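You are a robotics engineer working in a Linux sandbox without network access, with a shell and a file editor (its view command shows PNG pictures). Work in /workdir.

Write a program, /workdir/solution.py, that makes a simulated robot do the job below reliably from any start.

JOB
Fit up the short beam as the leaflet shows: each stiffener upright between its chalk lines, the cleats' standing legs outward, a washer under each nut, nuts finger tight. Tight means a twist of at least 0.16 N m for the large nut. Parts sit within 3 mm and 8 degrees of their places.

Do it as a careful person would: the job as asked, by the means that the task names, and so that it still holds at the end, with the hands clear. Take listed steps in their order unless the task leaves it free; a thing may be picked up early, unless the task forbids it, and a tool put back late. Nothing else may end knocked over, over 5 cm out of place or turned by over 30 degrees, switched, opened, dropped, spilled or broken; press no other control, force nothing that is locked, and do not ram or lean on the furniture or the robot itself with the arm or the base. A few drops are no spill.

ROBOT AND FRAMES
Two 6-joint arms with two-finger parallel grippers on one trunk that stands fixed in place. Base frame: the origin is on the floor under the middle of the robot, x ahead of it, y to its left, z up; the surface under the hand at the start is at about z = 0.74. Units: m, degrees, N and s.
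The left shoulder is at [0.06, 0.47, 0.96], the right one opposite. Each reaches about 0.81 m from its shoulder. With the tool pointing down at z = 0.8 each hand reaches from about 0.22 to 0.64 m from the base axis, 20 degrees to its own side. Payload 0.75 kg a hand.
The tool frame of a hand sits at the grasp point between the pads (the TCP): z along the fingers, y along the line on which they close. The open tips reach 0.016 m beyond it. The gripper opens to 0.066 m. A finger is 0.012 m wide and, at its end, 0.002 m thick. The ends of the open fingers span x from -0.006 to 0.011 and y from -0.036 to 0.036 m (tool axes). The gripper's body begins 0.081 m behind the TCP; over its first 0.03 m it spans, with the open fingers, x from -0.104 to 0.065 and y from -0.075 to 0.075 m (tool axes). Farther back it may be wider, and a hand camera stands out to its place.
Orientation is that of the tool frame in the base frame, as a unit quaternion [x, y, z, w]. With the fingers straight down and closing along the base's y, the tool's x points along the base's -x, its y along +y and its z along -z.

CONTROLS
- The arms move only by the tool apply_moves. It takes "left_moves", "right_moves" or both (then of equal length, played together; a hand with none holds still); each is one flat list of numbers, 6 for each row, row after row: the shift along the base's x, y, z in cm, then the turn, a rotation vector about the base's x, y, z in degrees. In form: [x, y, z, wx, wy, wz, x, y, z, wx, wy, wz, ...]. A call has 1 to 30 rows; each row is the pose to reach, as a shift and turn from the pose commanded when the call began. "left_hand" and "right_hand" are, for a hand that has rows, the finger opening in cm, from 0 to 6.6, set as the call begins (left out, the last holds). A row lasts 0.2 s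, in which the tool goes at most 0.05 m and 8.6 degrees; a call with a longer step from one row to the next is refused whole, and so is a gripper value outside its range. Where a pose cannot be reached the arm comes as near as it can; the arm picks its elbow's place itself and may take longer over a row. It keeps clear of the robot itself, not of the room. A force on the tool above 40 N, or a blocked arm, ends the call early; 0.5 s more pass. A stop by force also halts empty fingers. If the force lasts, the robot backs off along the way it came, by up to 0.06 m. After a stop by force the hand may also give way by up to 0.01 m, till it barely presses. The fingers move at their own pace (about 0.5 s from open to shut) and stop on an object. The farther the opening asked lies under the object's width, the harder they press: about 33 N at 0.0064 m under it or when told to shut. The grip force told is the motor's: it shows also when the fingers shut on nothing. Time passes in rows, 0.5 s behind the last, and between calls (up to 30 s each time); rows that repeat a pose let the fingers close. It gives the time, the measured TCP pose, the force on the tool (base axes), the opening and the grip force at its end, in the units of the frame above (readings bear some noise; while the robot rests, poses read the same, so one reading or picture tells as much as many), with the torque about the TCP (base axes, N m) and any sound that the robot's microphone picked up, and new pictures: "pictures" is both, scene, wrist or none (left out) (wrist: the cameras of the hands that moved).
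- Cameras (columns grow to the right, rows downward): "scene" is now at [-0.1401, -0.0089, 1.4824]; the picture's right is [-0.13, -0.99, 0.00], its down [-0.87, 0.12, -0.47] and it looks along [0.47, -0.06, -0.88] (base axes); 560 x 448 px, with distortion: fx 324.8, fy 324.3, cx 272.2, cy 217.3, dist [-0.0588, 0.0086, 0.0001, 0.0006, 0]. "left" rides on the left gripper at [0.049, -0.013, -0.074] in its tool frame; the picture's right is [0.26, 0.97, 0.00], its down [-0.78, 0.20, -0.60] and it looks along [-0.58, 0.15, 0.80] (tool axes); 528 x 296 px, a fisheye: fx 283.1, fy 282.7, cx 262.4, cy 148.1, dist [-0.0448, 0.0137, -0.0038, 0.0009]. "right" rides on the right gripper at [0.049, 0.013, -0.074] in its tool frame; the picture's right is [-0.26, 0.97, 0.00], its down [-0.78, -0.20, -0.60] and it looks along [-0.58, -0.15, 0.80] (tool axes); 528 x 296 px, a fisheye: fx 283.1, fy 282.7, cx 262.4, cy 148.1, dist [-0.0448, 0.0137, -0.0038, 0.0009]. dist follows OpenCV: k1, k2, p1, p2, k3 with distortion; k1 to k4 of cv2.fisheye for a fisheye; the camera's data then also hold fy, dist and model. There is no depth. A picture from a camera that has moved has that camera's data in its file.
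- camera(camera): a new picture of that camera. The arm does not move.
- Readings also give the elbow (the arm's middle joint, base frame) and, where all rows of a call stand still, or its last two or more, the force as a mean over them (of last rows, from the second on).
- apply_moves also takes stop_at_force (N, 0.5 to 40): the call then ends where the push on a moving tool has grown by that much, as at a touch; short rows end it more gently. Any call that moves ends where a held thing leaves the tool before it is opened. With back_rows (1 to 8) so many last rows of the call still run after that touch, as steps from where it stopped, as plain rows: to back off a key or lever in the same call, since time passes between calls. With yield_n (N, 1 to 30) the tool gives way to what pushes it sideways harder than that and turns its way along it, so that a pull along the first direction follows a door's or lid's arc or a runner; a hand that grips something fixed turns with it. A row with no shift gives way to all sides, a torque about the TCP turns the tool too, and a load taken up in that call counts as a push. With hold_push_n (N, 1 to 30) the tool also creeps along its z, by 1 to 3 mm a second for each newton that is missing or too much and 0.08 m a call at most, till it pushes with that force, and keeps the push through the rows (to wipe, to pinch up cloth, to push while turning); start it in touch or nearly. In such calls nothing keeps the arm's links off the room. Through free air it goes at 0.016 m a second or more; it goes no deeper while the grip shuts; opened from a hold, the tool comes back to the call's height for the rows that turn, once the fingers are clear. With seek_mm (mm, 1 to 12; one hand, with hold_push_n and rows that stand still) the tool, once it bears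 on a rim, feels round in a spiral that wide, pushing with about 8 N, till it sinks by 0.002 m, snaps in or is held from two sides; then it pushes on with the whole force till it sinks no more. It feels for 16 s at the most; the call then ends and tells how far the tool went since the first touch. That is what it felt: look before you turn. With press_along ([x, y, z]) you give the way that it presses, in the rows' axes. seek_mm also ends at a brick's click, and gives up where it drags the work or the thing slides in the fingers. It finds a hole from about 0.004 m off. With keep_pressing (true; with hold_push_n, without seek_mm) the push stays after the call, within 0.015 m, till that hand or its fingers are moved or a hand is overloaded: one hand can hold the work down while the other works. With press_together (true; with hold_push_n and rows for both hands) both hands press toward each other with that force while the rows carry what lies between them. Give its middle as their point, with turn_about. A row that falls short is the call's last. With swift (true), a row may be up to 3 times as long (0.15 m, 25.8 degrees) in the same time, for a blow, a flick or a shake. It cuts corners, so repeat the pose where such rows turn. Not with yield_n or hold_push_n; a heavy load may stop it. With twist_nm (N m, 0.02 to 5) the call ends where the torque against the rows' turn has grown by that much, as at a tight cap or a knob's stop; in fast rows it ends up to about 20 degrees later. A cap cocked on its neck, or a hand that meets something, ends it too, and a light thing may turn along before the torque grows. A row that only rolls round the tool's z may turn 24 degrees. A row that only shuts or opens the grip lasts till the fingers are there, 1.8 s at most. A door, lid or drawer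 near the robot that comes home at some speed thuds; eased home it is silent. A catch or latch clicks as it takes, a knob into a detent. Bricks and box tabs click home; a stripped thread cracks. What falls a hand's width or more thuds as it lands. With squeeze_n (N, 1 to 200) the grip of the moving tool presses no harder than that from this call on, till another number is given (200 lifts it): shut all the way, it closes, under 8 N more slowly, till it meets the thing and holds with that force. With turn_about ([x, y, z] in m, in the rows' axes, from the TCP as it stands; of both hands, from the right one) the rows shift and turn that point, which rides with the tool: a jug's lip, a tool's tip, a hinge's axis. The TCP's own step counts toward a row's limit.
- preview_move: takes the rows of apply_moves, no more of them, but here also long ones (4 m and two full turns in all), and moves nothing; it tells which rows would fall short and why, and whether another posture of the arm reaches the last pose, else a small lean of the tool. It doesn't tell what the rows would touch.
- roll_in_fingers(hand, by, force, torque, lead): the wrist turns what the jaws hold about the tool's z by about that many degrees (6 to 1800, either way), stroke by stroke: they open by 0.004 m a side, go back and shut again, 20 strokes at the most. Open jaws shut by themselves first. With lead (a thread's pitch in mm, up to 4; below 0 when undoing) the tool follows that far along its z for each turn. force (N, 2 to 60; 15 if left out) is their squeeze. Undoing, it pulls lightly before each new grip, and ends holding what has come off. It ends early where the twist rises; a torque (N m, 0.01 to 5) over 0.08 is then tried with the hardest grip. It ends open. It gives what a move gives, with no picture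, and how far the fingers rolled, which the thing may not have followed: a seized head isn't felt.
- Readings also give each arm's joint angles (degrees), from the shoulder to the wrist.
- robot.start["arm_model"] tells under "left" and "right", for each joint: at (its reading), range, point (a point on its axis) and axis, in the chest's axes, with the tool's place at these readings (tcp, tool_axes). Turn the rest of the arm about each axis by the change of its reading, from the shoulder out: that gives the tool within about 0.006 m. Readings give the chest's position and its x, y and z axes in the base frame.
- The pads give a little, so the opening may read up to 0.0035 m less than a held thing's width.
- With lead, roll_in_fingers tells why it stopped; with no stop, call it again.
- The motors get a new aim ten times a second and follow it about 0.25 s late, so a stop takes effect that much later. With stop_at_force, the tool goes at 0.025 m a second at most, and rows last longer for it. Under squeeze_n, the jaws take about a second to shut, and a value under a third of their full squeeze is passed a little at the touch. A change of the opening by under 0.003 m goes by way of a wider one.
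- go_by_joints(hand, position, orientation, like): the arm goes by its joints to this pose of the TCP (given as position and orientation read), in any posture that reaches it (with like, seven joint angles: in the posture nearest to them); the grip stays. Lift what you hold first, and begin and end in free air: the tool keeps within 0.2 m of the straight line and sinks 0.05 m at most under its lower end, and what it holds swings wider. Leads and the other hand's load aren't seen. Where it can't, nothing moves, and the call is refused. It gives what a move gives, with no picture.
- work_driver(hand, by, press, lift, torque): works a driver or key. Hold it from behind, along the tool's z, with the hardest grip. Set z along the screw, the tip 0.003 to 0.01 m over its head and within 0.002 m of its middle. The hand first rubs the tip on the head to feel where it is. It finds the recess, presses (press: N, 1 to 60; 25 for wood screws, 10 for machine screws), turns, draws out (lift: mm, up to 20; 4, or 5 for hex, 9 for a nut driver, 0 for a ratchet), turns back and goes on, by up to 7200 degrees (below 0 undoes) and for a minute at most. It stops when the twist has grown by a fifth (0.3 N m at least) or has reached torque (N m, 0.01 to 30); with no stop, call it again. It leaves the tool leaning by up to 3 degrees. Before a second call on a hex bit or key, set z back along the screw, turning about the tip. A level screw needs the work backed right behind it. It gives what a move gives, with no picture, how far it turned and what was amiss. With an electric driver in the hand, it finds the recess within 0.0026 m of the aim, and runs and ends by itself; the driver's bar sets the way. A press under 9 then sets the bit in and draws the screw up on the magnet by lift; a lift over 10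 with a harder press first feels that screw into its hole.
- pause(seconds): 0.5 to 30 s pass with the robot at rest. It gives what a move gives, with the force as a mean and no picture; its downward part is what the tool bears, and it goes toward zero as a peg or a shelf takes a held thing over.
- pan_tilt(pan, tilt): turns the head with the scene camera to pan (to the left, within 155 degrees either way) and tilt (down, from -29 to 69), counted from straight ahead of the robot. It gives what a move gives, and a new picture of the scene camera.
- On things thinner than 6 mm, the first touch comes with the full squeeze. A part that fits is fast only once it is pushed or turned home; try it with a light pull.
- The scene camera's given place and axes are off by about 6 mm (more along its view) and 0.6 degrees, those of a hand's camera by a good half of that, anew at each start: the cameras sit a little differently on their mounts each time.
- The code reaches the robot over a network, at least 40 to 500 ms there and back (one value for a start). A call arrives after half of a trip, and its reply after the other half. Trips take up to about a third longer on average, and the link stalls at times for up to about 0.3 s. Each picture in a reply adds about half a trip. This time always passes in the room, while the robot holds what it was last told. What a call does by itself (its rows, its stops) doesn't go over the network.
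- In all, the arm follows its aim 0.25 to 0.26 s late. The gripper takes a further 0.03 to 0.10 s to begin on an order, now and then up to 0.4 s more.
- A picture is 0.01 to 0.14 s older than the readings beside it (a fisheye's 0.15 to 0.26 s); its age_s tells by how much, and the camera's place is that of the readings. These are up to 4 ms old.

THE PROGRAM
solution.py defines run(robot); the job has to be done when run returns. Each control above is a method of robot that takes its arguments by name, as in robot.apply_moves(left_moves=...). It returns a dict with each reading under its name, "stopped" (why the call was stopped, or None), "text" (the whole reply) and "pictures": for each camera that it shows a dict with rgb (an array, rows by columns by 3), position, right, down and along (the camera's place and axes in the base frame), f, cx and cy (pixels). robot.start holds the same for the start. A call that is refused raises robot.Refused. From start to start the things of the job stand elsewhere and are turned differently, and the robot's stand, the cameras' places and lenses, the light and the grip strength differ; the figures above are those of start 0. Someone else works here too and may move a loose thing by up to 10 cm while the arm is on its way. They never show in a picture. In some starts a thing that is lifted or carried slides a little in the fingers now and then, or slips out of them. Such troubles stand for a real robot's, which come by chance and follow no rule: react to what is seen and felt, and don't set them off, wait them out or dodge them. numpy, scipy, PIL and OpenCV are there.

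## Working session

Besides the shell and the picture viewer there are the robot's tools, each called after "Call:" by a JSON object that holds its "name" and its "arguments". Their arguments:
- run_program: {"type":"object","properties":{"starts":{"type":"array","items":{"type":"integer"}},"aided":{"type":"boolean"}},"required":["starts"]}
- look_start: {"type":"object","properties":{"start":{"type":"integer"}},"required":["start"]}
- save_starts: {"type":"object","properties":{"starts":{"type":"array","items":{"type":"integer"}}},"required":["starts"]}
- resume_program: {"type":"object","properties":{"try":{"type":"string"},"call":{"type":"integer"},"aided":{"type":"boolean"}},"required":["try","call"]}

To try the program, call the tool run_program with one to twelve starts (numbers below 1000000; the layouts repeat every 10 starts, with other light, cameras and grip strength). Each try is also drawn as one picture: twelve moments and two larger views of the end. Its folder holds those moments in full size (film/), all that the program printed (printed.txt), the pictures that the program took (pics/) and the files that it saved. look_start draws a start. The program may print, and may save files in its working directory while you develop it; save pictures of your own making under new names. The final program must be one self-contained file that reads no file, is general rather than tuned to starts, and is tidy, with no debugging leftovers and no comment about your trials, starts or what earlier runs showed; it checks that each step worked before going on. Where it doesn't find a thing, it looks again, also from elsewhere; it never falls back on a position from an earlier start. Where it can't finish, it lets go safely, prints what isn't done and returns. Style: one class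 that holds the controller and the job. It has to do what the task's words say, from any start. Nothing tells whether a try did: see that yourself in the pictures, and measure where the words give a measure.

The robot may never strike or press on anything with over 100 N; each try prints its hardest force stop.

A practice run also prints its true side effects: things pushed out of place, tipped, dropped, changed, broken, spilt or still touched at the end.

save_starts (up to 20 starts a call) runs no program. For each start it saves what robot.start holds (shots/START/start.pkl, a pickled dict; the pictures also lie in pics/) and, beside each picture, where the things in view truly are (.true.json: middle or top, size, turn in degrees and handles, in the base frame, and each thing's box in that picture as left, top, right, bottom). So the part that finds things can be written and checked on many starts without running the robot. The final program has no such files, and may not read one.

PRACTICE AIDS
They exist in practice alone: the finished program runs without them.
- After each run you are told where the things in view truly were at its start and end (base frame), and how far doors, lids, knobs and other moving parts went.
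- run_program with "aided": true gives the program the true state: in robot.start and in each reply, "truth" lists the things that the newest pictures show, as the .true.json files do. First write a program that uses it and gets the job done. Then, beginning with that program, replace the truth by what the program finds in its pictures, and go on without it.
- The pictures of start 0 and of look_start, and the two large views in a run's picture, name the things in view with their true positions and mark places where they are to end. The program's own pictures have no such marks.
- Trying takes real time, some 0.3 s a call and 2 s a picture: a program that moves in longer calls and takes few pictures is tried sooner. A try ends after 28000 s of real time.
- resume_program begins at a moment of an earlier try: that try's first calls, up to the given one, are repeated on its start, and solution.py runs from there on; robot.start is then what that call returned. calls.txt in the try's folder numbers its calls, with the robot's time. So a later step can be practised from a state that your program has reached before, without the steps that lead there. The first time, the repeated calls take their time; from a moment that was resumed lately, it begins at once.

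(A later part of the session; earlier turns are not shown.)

```bash
cd /workdir && cat src/f_plan.py src/g_handle.py
```

```text
    # ------------------------------------------------------------ planning
    # A way is a grip with the tool's pose at one place, and a cost.

    def solids(self, without=None, fixed=True):
        """All that stands on the bench, but for what the hands hold."""
        away = [without] + [arm.part for arm in self.arms.values()]
        solids = [body for thing in self.things if all(thing is not other for other in away)
                  for body in placed(SHAPES[thing.kind], thing.pose)]
        return solids + (placed(SHAPES["beam"], self.beam) + [PLATFORM]) * fixed

    def strain(self, hand, tool, rise=0.0):
        """How hard a pose, and one that much higher, is for an arm: from 0 for easy to 1 at its limits."""
        span = stretch(hand, tool)
        if not 0.2 < span < REACH:
            return np.inf
        q = self.motor_angles(hand, tool) / DEG
        return max((span - 0.54) / (REACH - 0.54), (-q[2] - 50) / 16, (q[1] - 55) / 14.3, (abs(q[3]) - 60) / 40,
                   (30 - q[4]) / 18, (q[4] - 100) / 20, (abs(q[5]) - 130) / 33,
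                   self.strain(hand, shifted(tool, rise * UP)) if rise else 0)

    @staticmethod
    def room(hand, opening, tool, solids):
        """How freely the hand stands at a pose; that its fingertips come close to a floor does not count."""
        return clearance(hand_shape(hand, opening), shifted(tool, 0.002 * UP), solids)

    def way_at(self, kind, pose, grip, solids, rise, blockers=()):
        """The best way to hold a part at a pose by a grip and raise it, with a view past the blockers."""
        tools = [pose @ level((0, 0, 0), turn * DEG) @ grip.pose for turn in range(0, 360, max(PERIOD[kind], 20))]
        reached = [(strain ** 2 + 0.3 * (to_polar(grip.hand, tool)[3] / np.pi) ** 2, tool) for tool in tools
                   if (strain := self.strain(grip.hand, tool, rise)) < 1]
        ways = []
        for cost, tool in sorted(reached, key=lambda option: option[0]):
            if ways and cost > cheapest(ways).cost:
                break
            room = self.room(grip.hand, grip.opening, tool, solids)
            if room > 0.002:
                eye = carry(tool, MOUNT[grip.hand][:3, 3] - 0.04 * UP)
                unseen = hidden(blockers, eye, carry(pose, SHAPES[kind].points[::5]), 0).mean()
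                ways.append(SimpleNamespace(grip=grip, tool=tool, cost=cost + 2 * unseen + max(2 - room / 0.0025, 0)))
        return cheapest(ways)

    def sweep(self, grip, point, opening, solids, rise, margin=0.002):
        """The widest range of turns (low, high) through which a hand can take a round part at a point, or None."""
        middle = np.arctan2(*(point - SHOULDER[grip.hand])[1::-1]) - heading_of(grip.pose)

        def works(turn):
            tool = level(point, middle + turn * DEG) @ grip.pose
            return self.strain(grip.hand, tool, rise) < 1 and self.room(grip.hand, opening, tool, solids) > margin

        for step in (12, 2):
            turns = np.arange(-180, 180, step)
            starts, ends = np.flatnonzero(np.diff(np.r_[0, list(map(works, turns)), 0])).reshape(-1, 2).T
            if len(starts):
                low, high = turns[starts[np.argmax(ends - starts)]], turns[ends[np.argmax(ends - starts)] - 1]
                while works(low - 1):
                    low -= 1
                while works(high + 1):
                    high += 1
                return middle + low * DEG, middle + high * DEG
        return None

    def way_to_seat(self, kind, seat, grip, solids):
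        """A washer is let go over its seat, higher where room is short; a nut is set on the top of its stud."""
        facts = KINDS[kind]
        if kind in ("stiffener", "cleat"):
            return self.way_at(kind, seat, grip, solids, facts.hover)
        for rise in (0.005, 0.009, 0.013, 0.016) if kind == "washer" else (facts.entry - facts.probe,):
            point = seat[:3, 3] + rise * UP
            turns = self.sweep(grip, point, facts.release, solids, facts.hover - rise)
            if turns and turns[1] - turns[0] > 3 * DEG:
                low, high = turns
                spare = min(20 * DEG, (high - low) / 2)
                turn = high - spare / 2 if kind == "nut" else np.clip(-heading_of(grip.pose), low + spare, high - spare)
                return SimpleNamespace(grip=grip, tool=level(point, turn) @ grip.pose,
                                       cost=0.4 / (high - low) + 50 * rise * (kind == "washer"))
        return None

    def ways_to_take(self, part, pose, grips, rise=0.02):
        others = self.solids(part)
        solids = others + placed(SHAPES[part.kind], pose)
        ways = list(filter(None, (self.way_at(part.kind, pose, grip, solids, rise, others) for grip in grips)))
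        for way in ways:
            way.cost += way.grip.cost
        return sorted(ways, key=lambda way: way.cost)

    def on_bench(self, pose):
        return pose[2, 3] < self.beam[2, 3] - BEARER + 0.002

    def can_lift(self, part, pose):
        """Whether the beam leaves the way up free."""
        solids = placed(SHAPES["beam"], self.beam)
        return not self.on_bench(pose) or all(clearance(SHAPES[part.kind], shifted(pose, rise * UP), solids) > 0.0025
                                              for rise in (0.006, 0.02, 0.05))

    def well_on_bench(self, part, pose):
        return depth_in(self.bench, carry(pose, SHAPES[part.kind].points[::3]) + 0.05 * UP).min() > 0.018

    def free_spots(self, part):
        """Poses on the bench where the part would lie clear of all else."""
        turns = {"stiffener": 6, "cleat": 12, "nut": 2, "washer": 1}[part.kind]
        step, solids = 0.025 if part.kind == "stiffener" else 0.04, self.solids(part)
        poses = (level((x, y, self.beam[2, 3] - BEARER), turn * PERIOD[part.kind] / turns * DEG) for x, y, turn in
                 product(np.arange(0.27, self.beam[0, 3] + 0.06, step), np.arange(-0.5, 0.51, 0.05), range(turns)))
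        return [pose for pose in poses
                if self.well_on_bench(part, pose) and clearance(SHAPES[part.kind], pose, solids, 0.02) > 0.016]

    def drag_spots(self, part):
        """Poses to which the part can slide straight over the bench."""
        thing, solids, spots = SHAPES[part.kind], self.solids(part), []
        now = min(clearance(thing, part.pose, solids), 0.002) - 0.0005
        for angle in np.arange(12) * np.pi / 6:
            for centimetres in range(1, 13):
                pose = shifted(part.pose, centimetres / 100 * rot_z(angle)[:, 0])
                room = clearance(thing, pose, solids)
                if room < now:
                    break
                if centimetres % 3 == 0 and room > 0.01 and self.can_lift(part, pose) and self.well_on_bench(part, pose):
                    spots.append(pose)
        return spots

    def detour(self, part, takes, onward, dragging):
        """The best leg to a place on the bench where one of the onward ways (if any are given) can take the part."""
        takes, onward = ([way for hand in SIDE for way in [way for way in ways if way.grip.hand == hand][:5]]
                         for ways in (takes, sorted(onward, key=lambda way: way.cost + way.grip.cost)))

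        def leg_to(spot, solids):
            there = solids and solids + placed(SHAPES[part.kind], spot)
            rest = min((way.cost + way.grip.cost + take.cost for way in onward
                        if (take := self.way_at(part.kind, spot, way.grip, there, 0.02))), default=None) if onward else 0
            legs = []
            for take in takes if rest is not None else ():
                hand, slid = take.grip.hand, shifted(take.tool, spot[:3, 3] - part.pose[:3, 3])
                if not dragging:
                    put = self.way_at(part.kind, spot, take.grip, solids, 0.02)
                elif self.strain(hand, slid) < 1 and self.room(hand, take.grip.opening, slid, solids) > 0.002:
                    put = SimpleNamespace(tool=slid, cost=self.strain(hand, slid) ** 2)
                else:
                    put = None
                if put:
                    legs.append(SimpleNamespace(take=take, put=put.tool, manner="drag" if dragging else "relay",
                                                cost=1.5 + take.cost + put.cost + rest + apart(spot, part.pose)))
            return cheapest(legs)

        spots = self.drag_spots(part) if dragging else self.free_spots(part)
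        ranked = sorted((leg.cost, index) for index, spot in enumerate(spots) if (leg := leg_to(spot, [])))
        solids, legs = self.solids(part), []
        for cost, index in ranked:
            if legs and cost > cheapest(legs).cost - 0.3:
                break
            legs += filter(None, [leg_to(spots[index], solids)])
        return cheapest(legs)

    def plan(self, part, seat):
        """The next leg of a part's way: straight to its seat, else carried or dragged to a better place."""
        kind, solids, on_bench = part.kind, self.solids(part), self.on_bench(part.pose)
        grips = grips_for(kind, on_bench)
        rise = KINDS[kind].hover if part.pose[2, 3] > self.beam[2, 3] + 0.02 else 0.02
        takes = self.ways_to_take(part, part.pose, grips, rise) if self.can_lift(part, part.pose) else []
        legs = []
        for take in takes:
            if legs and take.cost > cheapest(legs).cost:
                break
            if put := self.way_to_seat(kind, seat, take.grip, solids):
                legs.append(SimpleNamespace(take=take, put=put.tool, manner="seat", cost=take.cost + put.cost))
        if legs and cheapest(legs).cost < 3:
            return cheapest(legs)
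        onward = list(filter(None, (self.way_to_seat(kind, seat, grip, solids) for grip in grips_for(kind, True))))
        if takes and onward:
            legs += filter(None, [self.detour(part, takes, onward, False)])
        if not legs and onward and on_bench:
            takes = self.ways_to_take(part, part.pose, grips_for(kind, True, True), 0.0)
            return self.detour(part, takes, onward, True) or self.detour(part, takes, [], True)
        return cheapest(legs)

    # ------------------------------------------------------------ handling

    def use(self, hand):
        """Makes room for a hand by parking the other."""
        self.park("left" if hand == "right" else "right")

    def view_of(self, hand, tool, back):
        """A free pose drawn back along the fingers, from which the camera sees the place between them."""
        view, solids = tool @ frame((0, 0, -back)), self.solids()
        while self.room(hand, round(self.arms[hand].opening, 3), view, solids) < 0.005:
            view = shifted(view, 0.005 * UP)
        return from_polar(hand, to_polar(hand, view), REACH)

    def reach_for(self, part, way):
        """Closes in on a part, looking as it goes. Returns False if the part lies otherwise than planned for."""
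        hand, grip, planned = way.grip.hand, inverse(part.pose) @ way.tool, inverse(self.beam) @ part.pose
        self.use(hand)
        for step, back in enumerate((0.075, 0.035, 0.035)[part.seen_close:]):
            before = inverse(self.beam) @ part.pose
            go = self.move if step else self.travel
            go(hand, self.view_of(hand, part.pose @ grip, back), opening=way.grip.opening, look=True)
            pic = self.look(hand)
            if not self.sight_part(pic, part, 0.012 if part.seen_close else 0.02):
                self.forget(part)
                self.notice(pic, part.kind)
                return False
            change = untwist(inverse(planned) @ inverse(self.beam) @ part.pose)
            if np.linalg.norm(change[:2]) > 0.008 or abs(change[5]) > 6 * DEG:
                return False
            tool = part.pose @ grip
            if self.strain(hand, tool) > 1.1 or self.room(hand, way.grip.opening, tool, self.solids()) < 0.001:
                return False
            if back < 0.05 and apart(before, inverse(self.beam) @ part.pose) < 0.004:
                break
        self.move(hand, tool @ frame((0, 0, -0.012)), 0.015)
        self.move(hand, tool, 0.004)
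        self.settle(hand, tool, 0.001, 2)
        if np.linalg.norm(gap(self.tool(hand), tool)[:3]) > 0.003:
            self.seen_anew(part)
            raise RuntimeError(f"the hand did not get to the {part.kind}")
        return True

    @staticmethod
    def seen_anew(part):
        part.seen_close = False

    def gripping(self, hand, kind):
        width = self.reply[hand + "_grip_width"]
        return KINDS[kind].width - 0.004 < width < KINDS[kind].width * 1.16 + 0.001

    def grasp(self, part, grip):
        hand, arm = grip.hand, self.arms[grip.hand]
        self.send(hand, [arm.aim], 0.0)
        if not self.gripping(hand, part.kind):
            self.seen_anew(part)
            raise RuntimeError(f"the fingers missed the {part.kind}")
        turn = wrap(yaw_of(inverse(part.pose) @ self.tool(hand) @ inverse(grip.pose)), PERIOD[part.kind] * DEG)
        lying = part.pose @ level((0, 0, 0), yaw_of(inverse(part.pose) @ self.tool(hand) @ inverse(grip.pose)) - turn)
        off = untwist(inverse(self.tool(hand)) @ lying @ grip.pose) * (1, 0, 1, 0, 1, 0)
        arm.part, arm.hold, part.holder = part, twist(off) @ inverse(grip.pose), None

    def let_go(self, hand, opening):
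        """Opens without a jerk, notes where the part was left, and draws back for a look at it."""
        arm = self.arms[hand]
        part, pose = arm.part, self.tool(hand) @ arm.hold
        self.relax(hand, opening)
        part.pose, arm.part = level(pose[:3, 3], yaw_of(pose)), None
        self.move(hand, self.view_of(hand, self.tool(hand), 0.04), 0.012, look=True)
        return self.look(hand)

    def tool_for(self, hand, pose, planned):
        """The tool's pose that brings the held part to a pose, as near upright as room and reach allow."""
        arm = self.arms[hand]
        error = gap(planned @ arm.hold, pose)[3:]
        if arm.part.kind in ("washer", "nut"):
            error = np.cross((planned @ arm.hold)[:3, 2], UP)
        options = []
        for share in (1, 0.5, 0):
            tool = moved(planned, np.r_[0, 0, 0, error * share])
            tool = shifted(tool, pose[:3, 3] - (tool @ arm.hold)[:3, 3])
            if np.linalg.norm(error) * (1 - share) < 4 * DEG:
                room = self.room(hand, KINDS[arm.part.kind].release, tool, self.solids())
                cost = max(self.strain(hand, tool, 0.02) - 1, 0) * 3 + max(0.002 - room, 0) * 500 + (1 - share) / 10
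                options.append(SimpleNamespace(tool=tool, cost=cost))
        if cheapest(options).cost > 2:
            raise RuntimeError(f"the {arm.part.kind} has slid too far in the fingers")
        return cheapest(options).tool

    def drag(self, hand, goal):
        arm = self.arms[hand]
        self.move(hand, shifted(self.tool(hand), (goal - self.tool(hand))[:3, 3] * (1, 1, 0)), 0.008, free=False)
        self.seen_anew(arm.part)
        self.let_go(hand, KINDS[arm.part.kind].opening + 0.006)

    def set_down(self, hand, put, grip):
        """Puts the held part on the bench."""
        arm, pose = self.arms[hand], put @ inverse(grip.pose)
        part, arm.load = arm.part, KINDS[arm.part.kind].mass
        self.travel(hand, shifted(put, 0.025 * UP), look=True)
        self.look(hand)
        tool = self.tool_for(hand, pose, put)
        self.move(hand, shifted(tool, 0.006 * UP), 0.01)
        self.move(hand, shifted(tool, -0.002 * UP), 0.003, free=False)
        pic = self.let_go(hand, KINDS[part.kind].opening)
        part.pose = level((*part.pose[:2, 3], pose[2, 3]), yaw_of(part.pose))
        if not self.sight_part(pic, part):
            self.seen_anew(part)

    def insert(self, hand, seat, put, grip):
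        """Carries the held part over its seat and lowers it till it is home; it feels round if it stands on top."""
        arm, facts = self.arms[hand], KINDS[self.arms[hand].part.kind]
        put, arm.load = inverse(self.beam) @ put, facts.mass
        above = (put @ inverse(grip.pose))[2, 3] - seat[2, 3]

        def at(height, nudge=0.0):
            planned = self.beam @ put
            return shifted(self.tool_for(hand, planned @ inverse(grip.pose), planned), (height - above) * UP + nudge)

        self.travel(hand, at(facts.hover + 0.008), look=True)
        self.look(hand)
        depth = max(facts.entry - facts.probe, above) if arm.part.kind != "nut" else facts.entry - 0.008
        for x, y in ((0, 0), (0, 0), (1, 0), (-1, 0), (0, 1), (0, -1), (2, 0), (-2, 0)):
            nudge = 0.0022 * np.array([x, y * (arm.part.kind != "stiffener"), 0])
            self.move(hand, at(facts.entry + 0.006, nudge), 0.012, look=True)
            self.look(hand)
            self.settle(hand, at(facts.entry + 0.004, nudge))
            stop = self.move(hand, at(depth, nudge), 0.003, free=False)
            height = (self.tool(hand) - at(0))[2, 3]
            if not self.gripping(hand, arm.part.kind):
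                raise RuntimeError(f"the {arm.part.kind} slipped out")
            if not stop and height < max(depth + 0.004, facts.entry - 0.0017) * (arm.part.kind == "nut") + \
                    (depth + 0.004) * (arm.part.kind != "nut"):
                break
            self.move(hand, shifted(self.tool(hand), 0.008 * UP), 0.008, free=False)
        else:
            raise RuntimeError(f"the {arm.part.kind} would not go in")
        if depth > above + 0.001 and arm.part.kind != "nut":
            self.move(hand, at(above + 0.004), 0.005, free=False)
            self.move(hand, at(above - 0.002 * (above < 0.001)), 0.002, free=False)

    def is_seated(self, pic, part, seat):
        """Measures a part against its seat."""
        kind, goal = part.kind, self.beam @ seat
        goal = goal @ level((0, 0, 0), yaw_of(part.pose) - yaw_of(goal) - wrap(yaw_of(part.pose) - yaw_of(goal),
                                                                                 PERIOD[kind] * DEG))
        shift = {"stiffener": (0.0005, 0.002, 0.001), "cleat": (0.001, 0.001, 0.002)}.get(kind, (0.0006, 0.0006, 0.003))
        fit = search(pic, SHAPES[kind], goal, spread_of(shift, (1, 1, 1.5)), self.solids(part))
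        if not fit or fit.share < 0.6:
            return False
        part.pose, error = fit.pose, untwist(inverse(goal) @ fit.pose)
        if kind == "washer":
            return error[2] < 0.012
        return np.linalg.norm(error[:3]) < 0.0021 and np.linalg.norm(error[3:]) < 4 * DEG
```

```bash
cd /workdir && cat src/h_nuts.py src/i_job.py tail.py mk.sh build.sh
```

```text
    # ------------------------------------------------------------ nuts

    def best_strokes(self, nut, point):
        """The grip that can turn a nut at a point through the widest range, with that range and the opening."""
        solids, options = self.solids(nut), []
        for opening in (KINDS["nut"].opening, KINDS["nut"].release):
            for grip in sorted(grips_for("nut"), key=lambda grip: grip.cost):
                if turns := self.sweep(grip, point, opening, solids, 0.012):
                    cost = 1 / min(turns[1] - turns[0] + 0.01, 4.2) + grip.cost / 4
                    options.append(SimpleNamespace(grip=grip, low=turns[0], high=turns[1], opening=opening, cost=cost))
                if options and grip.cost / 4 + 1 / 4.2 > cheapest(options).cost - 0.02:
                    break
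            if options and cheapest(options).cost < 1.2:
                break
        return cheapest(options)

    def sight_nut(self, hand, nut, seat):
        """Measures the nut's height and turn on its stud. Returns whether it is there."""
        pic, stud = self.look(hand), (self.beam @ seat)[:3, 3]
        spread = spread_of((0.0004, 0.0004, 0.0012), (0.7, 0.7, 5))
        fits = [search(pic, SHAPES["nut"], level((*stud[:2], nut.pose[2, 3]), yaw_of(nut.pose) + turn * DEG), spread,
                       self.solids(nut), tries=2) for turn in (0, 15, 30, 45)]
        fit = max(filter(None, fits), key=lambda fit: fit.value, default=None)
        if fit and fit.share > 0.6:
            nut.pose = level(fit.pose[:3, 3], yaw_of(fit.pose))
            return True
        return False

    def stroke(self, hand, nut, grip, start, end, press, fast):
        """Turns the gripped nut clockwise. Returns how far it went and whether the twist stopped it."""
        count = int((start - end) / ((20 if fast else 7 if start - end > 1 else 3) * DEG)) + 1
        poses = [level(nut.pose[:3, 3] - (press + PITCH * (start - turn) / (2 * np.pi)) * UP, turn) @ grip.pose
                 for turn in np.linspace(start, end, count + 1)[1:]]
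        before = yaw_of(self.tool(hand) @ inverse(grip.pose))
        stop = self.follow(hand, poses, free=False, twist_nm=TIGHT, **({"swift": True} if fast else {}))
        turned = (before - yaw_of(self.tool(hand) @ inverse(grip.pose)) + 0.3) % (2 * np.pi) - 0.3
        nut.pose = level(nut.pose[:3, 3] - PITCH * turned / (2 * np.pi) * UP, yaw_of(nut.pose) - turned)
        return turned, bool(stop) and "force" not in stop and "reach" not in stop

    def run_down(self, hand, seat, grip):
        """Starts the held nut on its thread, then runs it down stroke by stroke till it is tight."""
        arm, facts = self.arms[hand], KINDS["nut"]
        nut, top = arm.part, facts.entry - facts.probe
        now = yaw_of(self.tool(hand) @ inverse(grip.pose))
        nut.pose = level((self.beam @ seat)[:3, 3] + top * UP, now)
        low, high = self.sweep(grip, nut.pose[:3, 3], facts.release, self.solids(nut), 0.012) or (now, now)
        now = low + (now - low + 0.2) % (2 * np.pi) - 0.2
        self.stroke(hand, nut, grip, now, max(low, now - 5.5), PRESS, False)
        arm.part = None
        self.relax(hand, facts.release)
        way, planned_at, unseen, total, tight = None, np.inf, np.inf, 0.0, 0
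        while total < 10 * 2 * np.pi:
            height = nut.pose[2, 3] - (self.beam @ seat)[2, 3]
            if not way or way.cost > 1.2 and height < planned_at - 0.0015:
                better = self.best_strokes(nut, (self.beam @ seat)[:3, 3])
                planned_at = -np.inf if better and better.cost < 1.2 else height
                way = better if planned_at < 0 else self.best_strokes(nut, nut.pose[:3, 3] - min(height, 0.002) * UP)
                if not way:
                    raise RuntimeError("no hand can turn the nut")
                if way.grip.hand != hand:
                    self.use(way.grip.hand)
                hand, grip, unseen = way.grip.hand, way.grip, np.inf
                self.travel(hand, shifted(level(nut.pose[:3, 3], way.high) @ grip.pose, 0.02 * UP), opening=way.opening)
                now = way.high
            start = way.high - (way.high - yaw_of(nut.pose)) % (60 * DEG) * (way.high - way.low > 70 * DEG)
            fast = way.high - way.low > 2 and abs(to_polar(hand, self.tool(hand))[4]) < 0.3
            back = [level(nut.pose[:3, 3], turn) @ grip.pose
                    for turn in np.linspace(now, start, int(abs(start - now) / ((20 if fast else 7) * DEG)) + 2)]
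            self.follow(hand, back, look=unseen > 2, **({"swift": True} if fast else {}))
            if unseen > 2:
                if not self.sight_nut(hand, nut, seat):
                    self.forget(nut)
                    raise RuntimeError("the nut is not on its stud")
                unseen, height = 0.0, nut.pose[2, 3] - (self.beam @ seat)[2, 3]
                off = wrap(yaw_of(nut.pose) - start, 60 * DEG) * (way.high - way.low > 70 * DEG)
                start += off - 60 * DEG * (start + off > way.high + 3 * DEG)
                self.settle(hand, level(nut.pose[:3, 3], start) @ grip.pose, 0.001, 2)
            self.send(hand, [self.arms[hand].aim], 0.0)
            if not self.gripping(hand, "nut"):
                raise RuntimeError("the fingers missed the nut")
            advance = PITCH * (start - way.low) / (2 * np.pi)
            turned, stopped = self.stroke(hand, nut, grip, start, way.low, PRESS * (height > top - 0.002),
                                          fast and top - 0.002 > height > advance + 0.0015)
            self.relax(hand, way.opening)
            now, total, unseen = start - turned, total + max(turned, 0.05), unseen + turned
            tight = tight + 1 if stopped and (not tight or turned < 25 * DEG) else int(stopped)
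            if tight > 1:
                break
        self.move(hand, self.view_of(hand, self.tool(hand), 0.025), 0.012, look=True)
        if not self.sight_nut(hand, nut, seat) or tight < 2 or nut.pose[2, 3] > (self.beam @ seat)[2, 3] + 0.002:
            raise RuntimeError("the nut did not run down tight")

    # ------------------------------------------------------------ the job

    def open_seats(self, kind):
        taken = [part.seat for part in self.all_of(kind)]
        return [index for index in range(len(KINDS[kind].seats)) if index not in taken]

    def next_leg(self, kind):
        """Pairs loose parts with open seats by nearness, and gives the first pair that has a plan."""
        parts, indices = self.loose(kind), self.open_seats(kind)
        seats = [self.beam @ KINDS[kind].seats[index] for index in indices]
        distances = np.array([[apart(part.pose, seat) ** 2 for seat in seats] for part in parts])
        pairs = sorted(zip(*linear_sum_assignment(distances)), key=lambda pair: (not parts[pair[0]].seen_close, pair[1]))
        pairs += [pair for pair in product(range(len(parts)), range(len(seats))) if pair not in pairs]
        for i, j in pairs:
            if leg := self.plan(parts[i], seats[j]):
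                return parts[i], indices[j], leg
        return None

    def advance(self, kind):
        """Takes one part one leg further."""
        if not self.loose(kind) or self.missing(kind) and not self.searched:
            self.survey()
            self.scout(kind)
            self.searched = True
        if not self.loose(kind):
            raise RuntimeError(f"a {kind} was not found")
        if not (choice := self.next_leg(kind)):
            for part in self.loose(kind):
                if (pic := self.peer_at(part.pose[:3, 3])) and not self.sight_part(pic, part, 0.03):
                    self.forget(part)
            raise RuntimeError(f"no way was found to move a {kind}")
        part, index, leg = choice
        grip, seat = leg.take.grip, KINDS[kind].seats[index]
        put = inverse(self.beam) @ leg.put
        if not self.reach_for(part, leg.take):
            self.searched = not self.missing(kind)
            return
        self.grasp(part, grip)
        if leg.manner == "drag":
            return self.drag(grip.hand, self.beam @ put)
        if leg.manner == "relay":
            return self.set_down(grip.hand, self.beam @ put, grip)
        self.insert(grip.hand, seat, self.beam @ put, grip)
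        if kind == "nut":
            self.run_down(grip.hand, seat, grip)
        elif not self.is_seated(self.let_go(grip.hand, KINDS[kind].release), part, seat):
            raise RuntimeError(f"the {kind} is not on its seat")
        part.seat = index
        if kind == "washer":
            part.pose = self.beam @ seat

    def recover(self):
        """Leaves the hands empty and free after a fault."""
        for hand, arm in self.arms.items():
            if arm.part and not self.gripping(hand, arm.part.kind):
                self.forget(arm.part)
                arm.part, self.searched = None, False
            if arm.part:
                self.put_aside(hand)
            elif arm.opening < 0.01:
                self.relax(hand, min(self.reply[hand + "_grip_width"] + 0.012, 0.066))

    def put_aside(self, hand):
        arm = self.arms[hand]
        grip = SimpleNamespace(hand=hand, pose=inverse(arm.hold), opening=KINDS[arm.part.kind].opening)
        solids, here = self.solids(), self.tool(hand)
        for spot in sorted(self.free_spots(arm.part), key=lambda spot: apart(spot, here)):
            if way := self.way_at(arm.part.kind, spot, grip, solids, 0.025):
                return self.set_down(hand, way.tool, grip)

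    def do_job(self):
        for hand in SIDE:
            self.jump(hand, PARKED[hand])
        self.find_workplace()
        self.survey()
        for hand in SIDE:
            if not self.learn_arm(hand):
                raise RuntimeError(f"the {hand} camera did not find the beam")
            self.park(hand)
        for kind, facts in KINDS.items():
            faults = 0
            for _ in range(12 * len(facts.seats)):
                if not self.open_seats(kind) or faults > 3:
                    break
                try:
                    self.advance(kind)
                except RuntimeError as fault:
                    print("Trouble:", fault)
                    faults += 1
                    self.recover()
            if self.open_seats(kind):
                break
        for hand in SIDE:
            self.park(hand)


def run(robot):
    BeamFitter(robot).do_job()


# ======== development tail
import pickle, time, traceback, os
np.set_printoptions(precision=1,suppress=True,linewidth=250)
NAMES={'stiffener plate':'stiffener','end cleat':'cleat','thick washer':'washer','large nut':'nut'}
class Rec:
    def __init__(s,robot):
        s._r=robot; s.start=robot.start; s.Refused=robot.Refused; s._f=open('log.pkl','wb'); s.n=0; s.truth=[]; s._put('start',{},robot.start)
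    def _put(s,name,kw,r):
        r=dict(r); s.truth=r.get('truth') or s.truth; s.time=r.get('time_s',getattr(s,'time',0))
        r['pictures']={k:{**{a:b for a,b in p.items() if a!='rgb'},'png':cv2.imencode('.png',p['rgb'][:,:,::-1])[1].tobytes()} for k,p in r.get('pictures',{}).items()}
        pickle.dump((name,kw,r),s._f); s._f.flush()
    def __getattr__(s,name):
        def f(**kw):
            r=getattr(s._r,name)(**kw); s.n+=1; s._put(name,kw,r)
            snd=[l for l in r['text'].split('\n') if 'sound' in l or 'heard' in l]
            if r.get('stopped') or snd: LOG(f"   !{s.n}",(r.get('stopped') or '')[:110],*snd)
            return r
        return f
_lf=[]
def LOG(*a):
    if not _lf: _lf.append(open('dev.txt','w'))
    print(*a,file=_lf[0],flush=True)
def show(pic,items,name=None,s=1.5):
    im=cv2.resize(np.clip(pic.rgb[:,:,::-1]*(0.75+0.25*pic.free[...,None]),0,255).astype(np.uint8),None,fx=s,fy=s,interpolation=cv2.INTER_CUBIC).copy()
    for k,(thing,pose,*b) in enumerate(items):
        e=seen_edges(pic,thing,pose,b[0] if b else ())
        if len(e):
            for p in pixels_of(pic,carry(pose,e[:,:3])): cv2.circle(im,tuple(np.rint(((p+0.5)*s-0.5)*16).astype(int).tolist()),12,[(0,255,0),(255,0,255),(0,255,255),(255,255,0)][k%4],-1,cv2.LINE_AA,4)
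    if name: cv2.imwrite(name,im)
    return im
class Dev(BeamFitter):
    def __init__(s,robot): super().__init__(Rec(robot)); os.makedirs('ov',exist_ok=True); s.lastfit=None
    def tag(s): return f"{s.robot.n}/{s.robot.time:.0f}s"
    def rel(s,pose): p=inverse(s.beam)@pose; return f"{p[:3,3]*1000} y{yaw_of(p)/DEG:.0f}"
    def true(s,kind,pose):
        t=[t for t in s.robot.truth if NAMES.get(t['name'])==kind]
        if not t: return ''
        t=min(t,key=lambda t:np.linalg.norm(t['centre'][:2]-pose[:2,3])); return f"true {t['centre'][:2]} z{t['foot_top_z'][0]} y{t['yaw']:.0f} t{t['tilt']}"
    def state(s):
        with open('states.pkl','ab') as f: pickle.dump((s.robot.n,{k:v for k,v in vars(s).items() if k not in('robot','reply','lastfit')}),f)
    def keep(s,pic,what,items,**more):
        show(pic,items,f"ov/{s.robot.n:04d}_{what}.jpg")
        with open('looks.pkl','ab') as f: pickle.dump(dict(n=s.robot.n,what=what,pose=pic.pose,free=np.packbits(pic.free),beam=s.beam,things=s.things,**more),f)
    def convincing(s,pic,kind,fit): s.lastfit=fit; return super().convincing(pic,kind,fit)
    def fs(s,f): return f"s{f.share:.2f} q{f.quality:.2f} n{f.size:.0f}" if f else 'nofit'
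    def sight_beam(s,hand,pic): s.bf=super().sight_beam(hand,pic); return s.bf
    def learn_arm(s,h): r=super().learn_arm(h); LOG(s.tag(),'arm',h,r,s.beam[:3,3]*1000,s.arms[h].offsets/DEG,s.arms[h].mount[:3,3]*1000); return r
    def survey(s): super().survey(); LOG(s.tag(),'survey',' '.join(f"{t.kind[:2]}{np.rint(t.pose[:2,3]*1000).astype(int)}" for t in s.things if t.seat is None))
    def notice(s,pic,kind):
        n=len(s.things); super().notice(pic,kind); s.keep(pic,'notice_'+kind,[(SHAPES[t.kind],t.pose) for t in s.all_of(kind)])
        if pic.fisheye: LOG(s.tag(),'notice',kind,len(s.things)-n)
    def advance(s,kind): s.state(); return super().advance(kind)
    def next_leg(s,kind):
        t=time.process_time(); r=super().next_leg(kind)
        if r: p,i,l=r; LOG(s.tag(),'PLAN',kind,s.rel(p.pose),'->',i,l.manner,l.take.grip.hand,f"c{l.cost:.1f} t{to_polar(l.take.grip.hand,l.take.tool)[4]/DEG:.0f} h{heading_of(l.take.tool)/DEG:.0f}>{heading_of(l.put)/DEG:.0f} {time.process_time()-t:.0f}s")
        return r
    def look(s,h):
        a=s.arms[h]; b=a.hold; pic=super().look(h)
        if a.part:
            d=untwist(a.hold@inverse(b)); tool=s.tool(h)
            LOG(s.tag(),' held',(a.hold[:3,3]-b[:3,3])*1000,d[3:]/DEG,'same' if a.hold is b else '','beam',s.fs(s.bf),'at',s.rel(tool@a.hold),f"lean{lean_of(tool@a.hold)/DEG:.1f}",s.true(a.part.kind,tool))
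            s.keep(pic,'held',[(SHAPES[a.part.kind],tool@a.hold),(SHAPES['beam'],s.beam,s.solids(fixed=False)+placed(SHAPES[a.part.kind],tool@a.hold))],hold=b,hand=h,kind=a.part.kind,tool=tool)
        return pic
    def sight_part(s,pic,part,*a):
        b=part.pose; s.lastfit=None; r=super().sight_part(pic,part,*a)
        LOG(s.tag(),' see',r,s.fs(s.lastfit),s.rel(part.pose),'moved',(part.pose-b)[:3,3]*1000,'beam',s.fs(s.bf),s.true(part.kind,part.pose))
        s.keep(pic,'see',[(SHAPES[part.kind],s.lastfit.pose if s.lastfit else part.pose,s.solids(part))],guess=b,kind=part.kind); return r
    def grasp(s,part,grip):
        h=grip.hand
        try: super().grasp(part,grip)
        finally: LOG(s.tag(),' grasp w',s.reply[h+'_grip_width'],s.reply[h+'_finger_force'],'off',s.arms[h].part and untwist(s.arms[h].hold@grip.pose)[[0,2,4]]*(1000,1000,57))
    def move(s,h,goal,*a,**k):
        r=super().move(h,goal,*a,**k)
        if k.get('free')==False: LOG(s.tag(),'  contact move err',gap(goal,s.tool(h))[:3]*1000,'F',s.reply[h+'_force'],s.arms[h].part and s.rel(s.tool(h)@s.arms[h].hold))
        return r
    def is_seated(s,pic,part,seat):
        r=super().is_seated(pic,part,seat); LOG(s.tag(),' seated',r,s.rel(part.pose),f"lean{lean_of(part.pose)/DEG:.1f}",'beam',s.fs(s.bf),s.true(part.kind,part.pose))
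        s.keep(pic,'seated',[(SHAPES[part.kind],part.pose,s.solids(part)),(SHAPES['beam'],s.beam,s.solids(fixed=False))],kind=part.kind); return r
    def best_strokes(s,nut,p):
        w=super().best_strokes(nut,p); LOG(s.tag(),' strokes',w and f"{w.grip.hand} t{to_polar(w.grip.hand,w.grip.pose)[4]/DEG:.0f} {(w.low+heading_of(w.grip.pose))/DEG:.0f}..{(w.high+heading_of(w.grip.pose))/DEG:.0f} op{w.opening}"); return w
    def sight_nut(s,h,nut,seat):
        b=nut.pose; r=super().sight_nut(h,nut,seat); s.nutlog=f"see {r} d{(nut.pose-b)[:3,3]*1000} {wrap(yaw_of(nut.pose)-yaw_of(b),60*DEG)/DEG:.0f}"+' '+s.true('nut',nut.pose)[20:]
        s.keep(s.hand_picture(h),'nut',[(SHAPES['nut'],nut.pose,s.solids(nut))],guess=b); return r
    def stroke(s,h,nut,grip,start,end,press,fast):
        z=(inverse(s.beam)@nut.pose)[2,3]*1000-53.5; w=s.reply[h+'_grip_width']; r=super().stroke(h,nut,grip,start,end,press,fast)
        LOG(s.tag(),f"  stroke z{z:.1f} {(start-end)/DEG:.0f}>{r[0]/DEG:.0f}",'STOP'*r[1],'fast'*bool(fast),'w',w,'F',s.reply[h+'_force'],'M',s.reply[h+'_moment'][2],getattr(s,'nutlog','')); s.nutlog=''; return r
    def recover(s): LOG(s.tag(),'FAULT',traceback.format_exc().strip().split('\n')[-1]); super().recover()
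def run(robot):
    s=Dev(robot)
    try: s.do_job()
    except Exception: LOG(traceback.format_exc()); raise
    finally: LOG(s.tag(),'END',{k:s.open_seats(k) for k in KINDS})
#!/bin/bash
cd /workdir; ./build.sh && cat main.py tail.py "$@" > solution.py && python3 -c "import solution"
#!/bin/bash
cd /workdir; cat src/[a-y]_*.py > main.py; python3 -c "import main"
```

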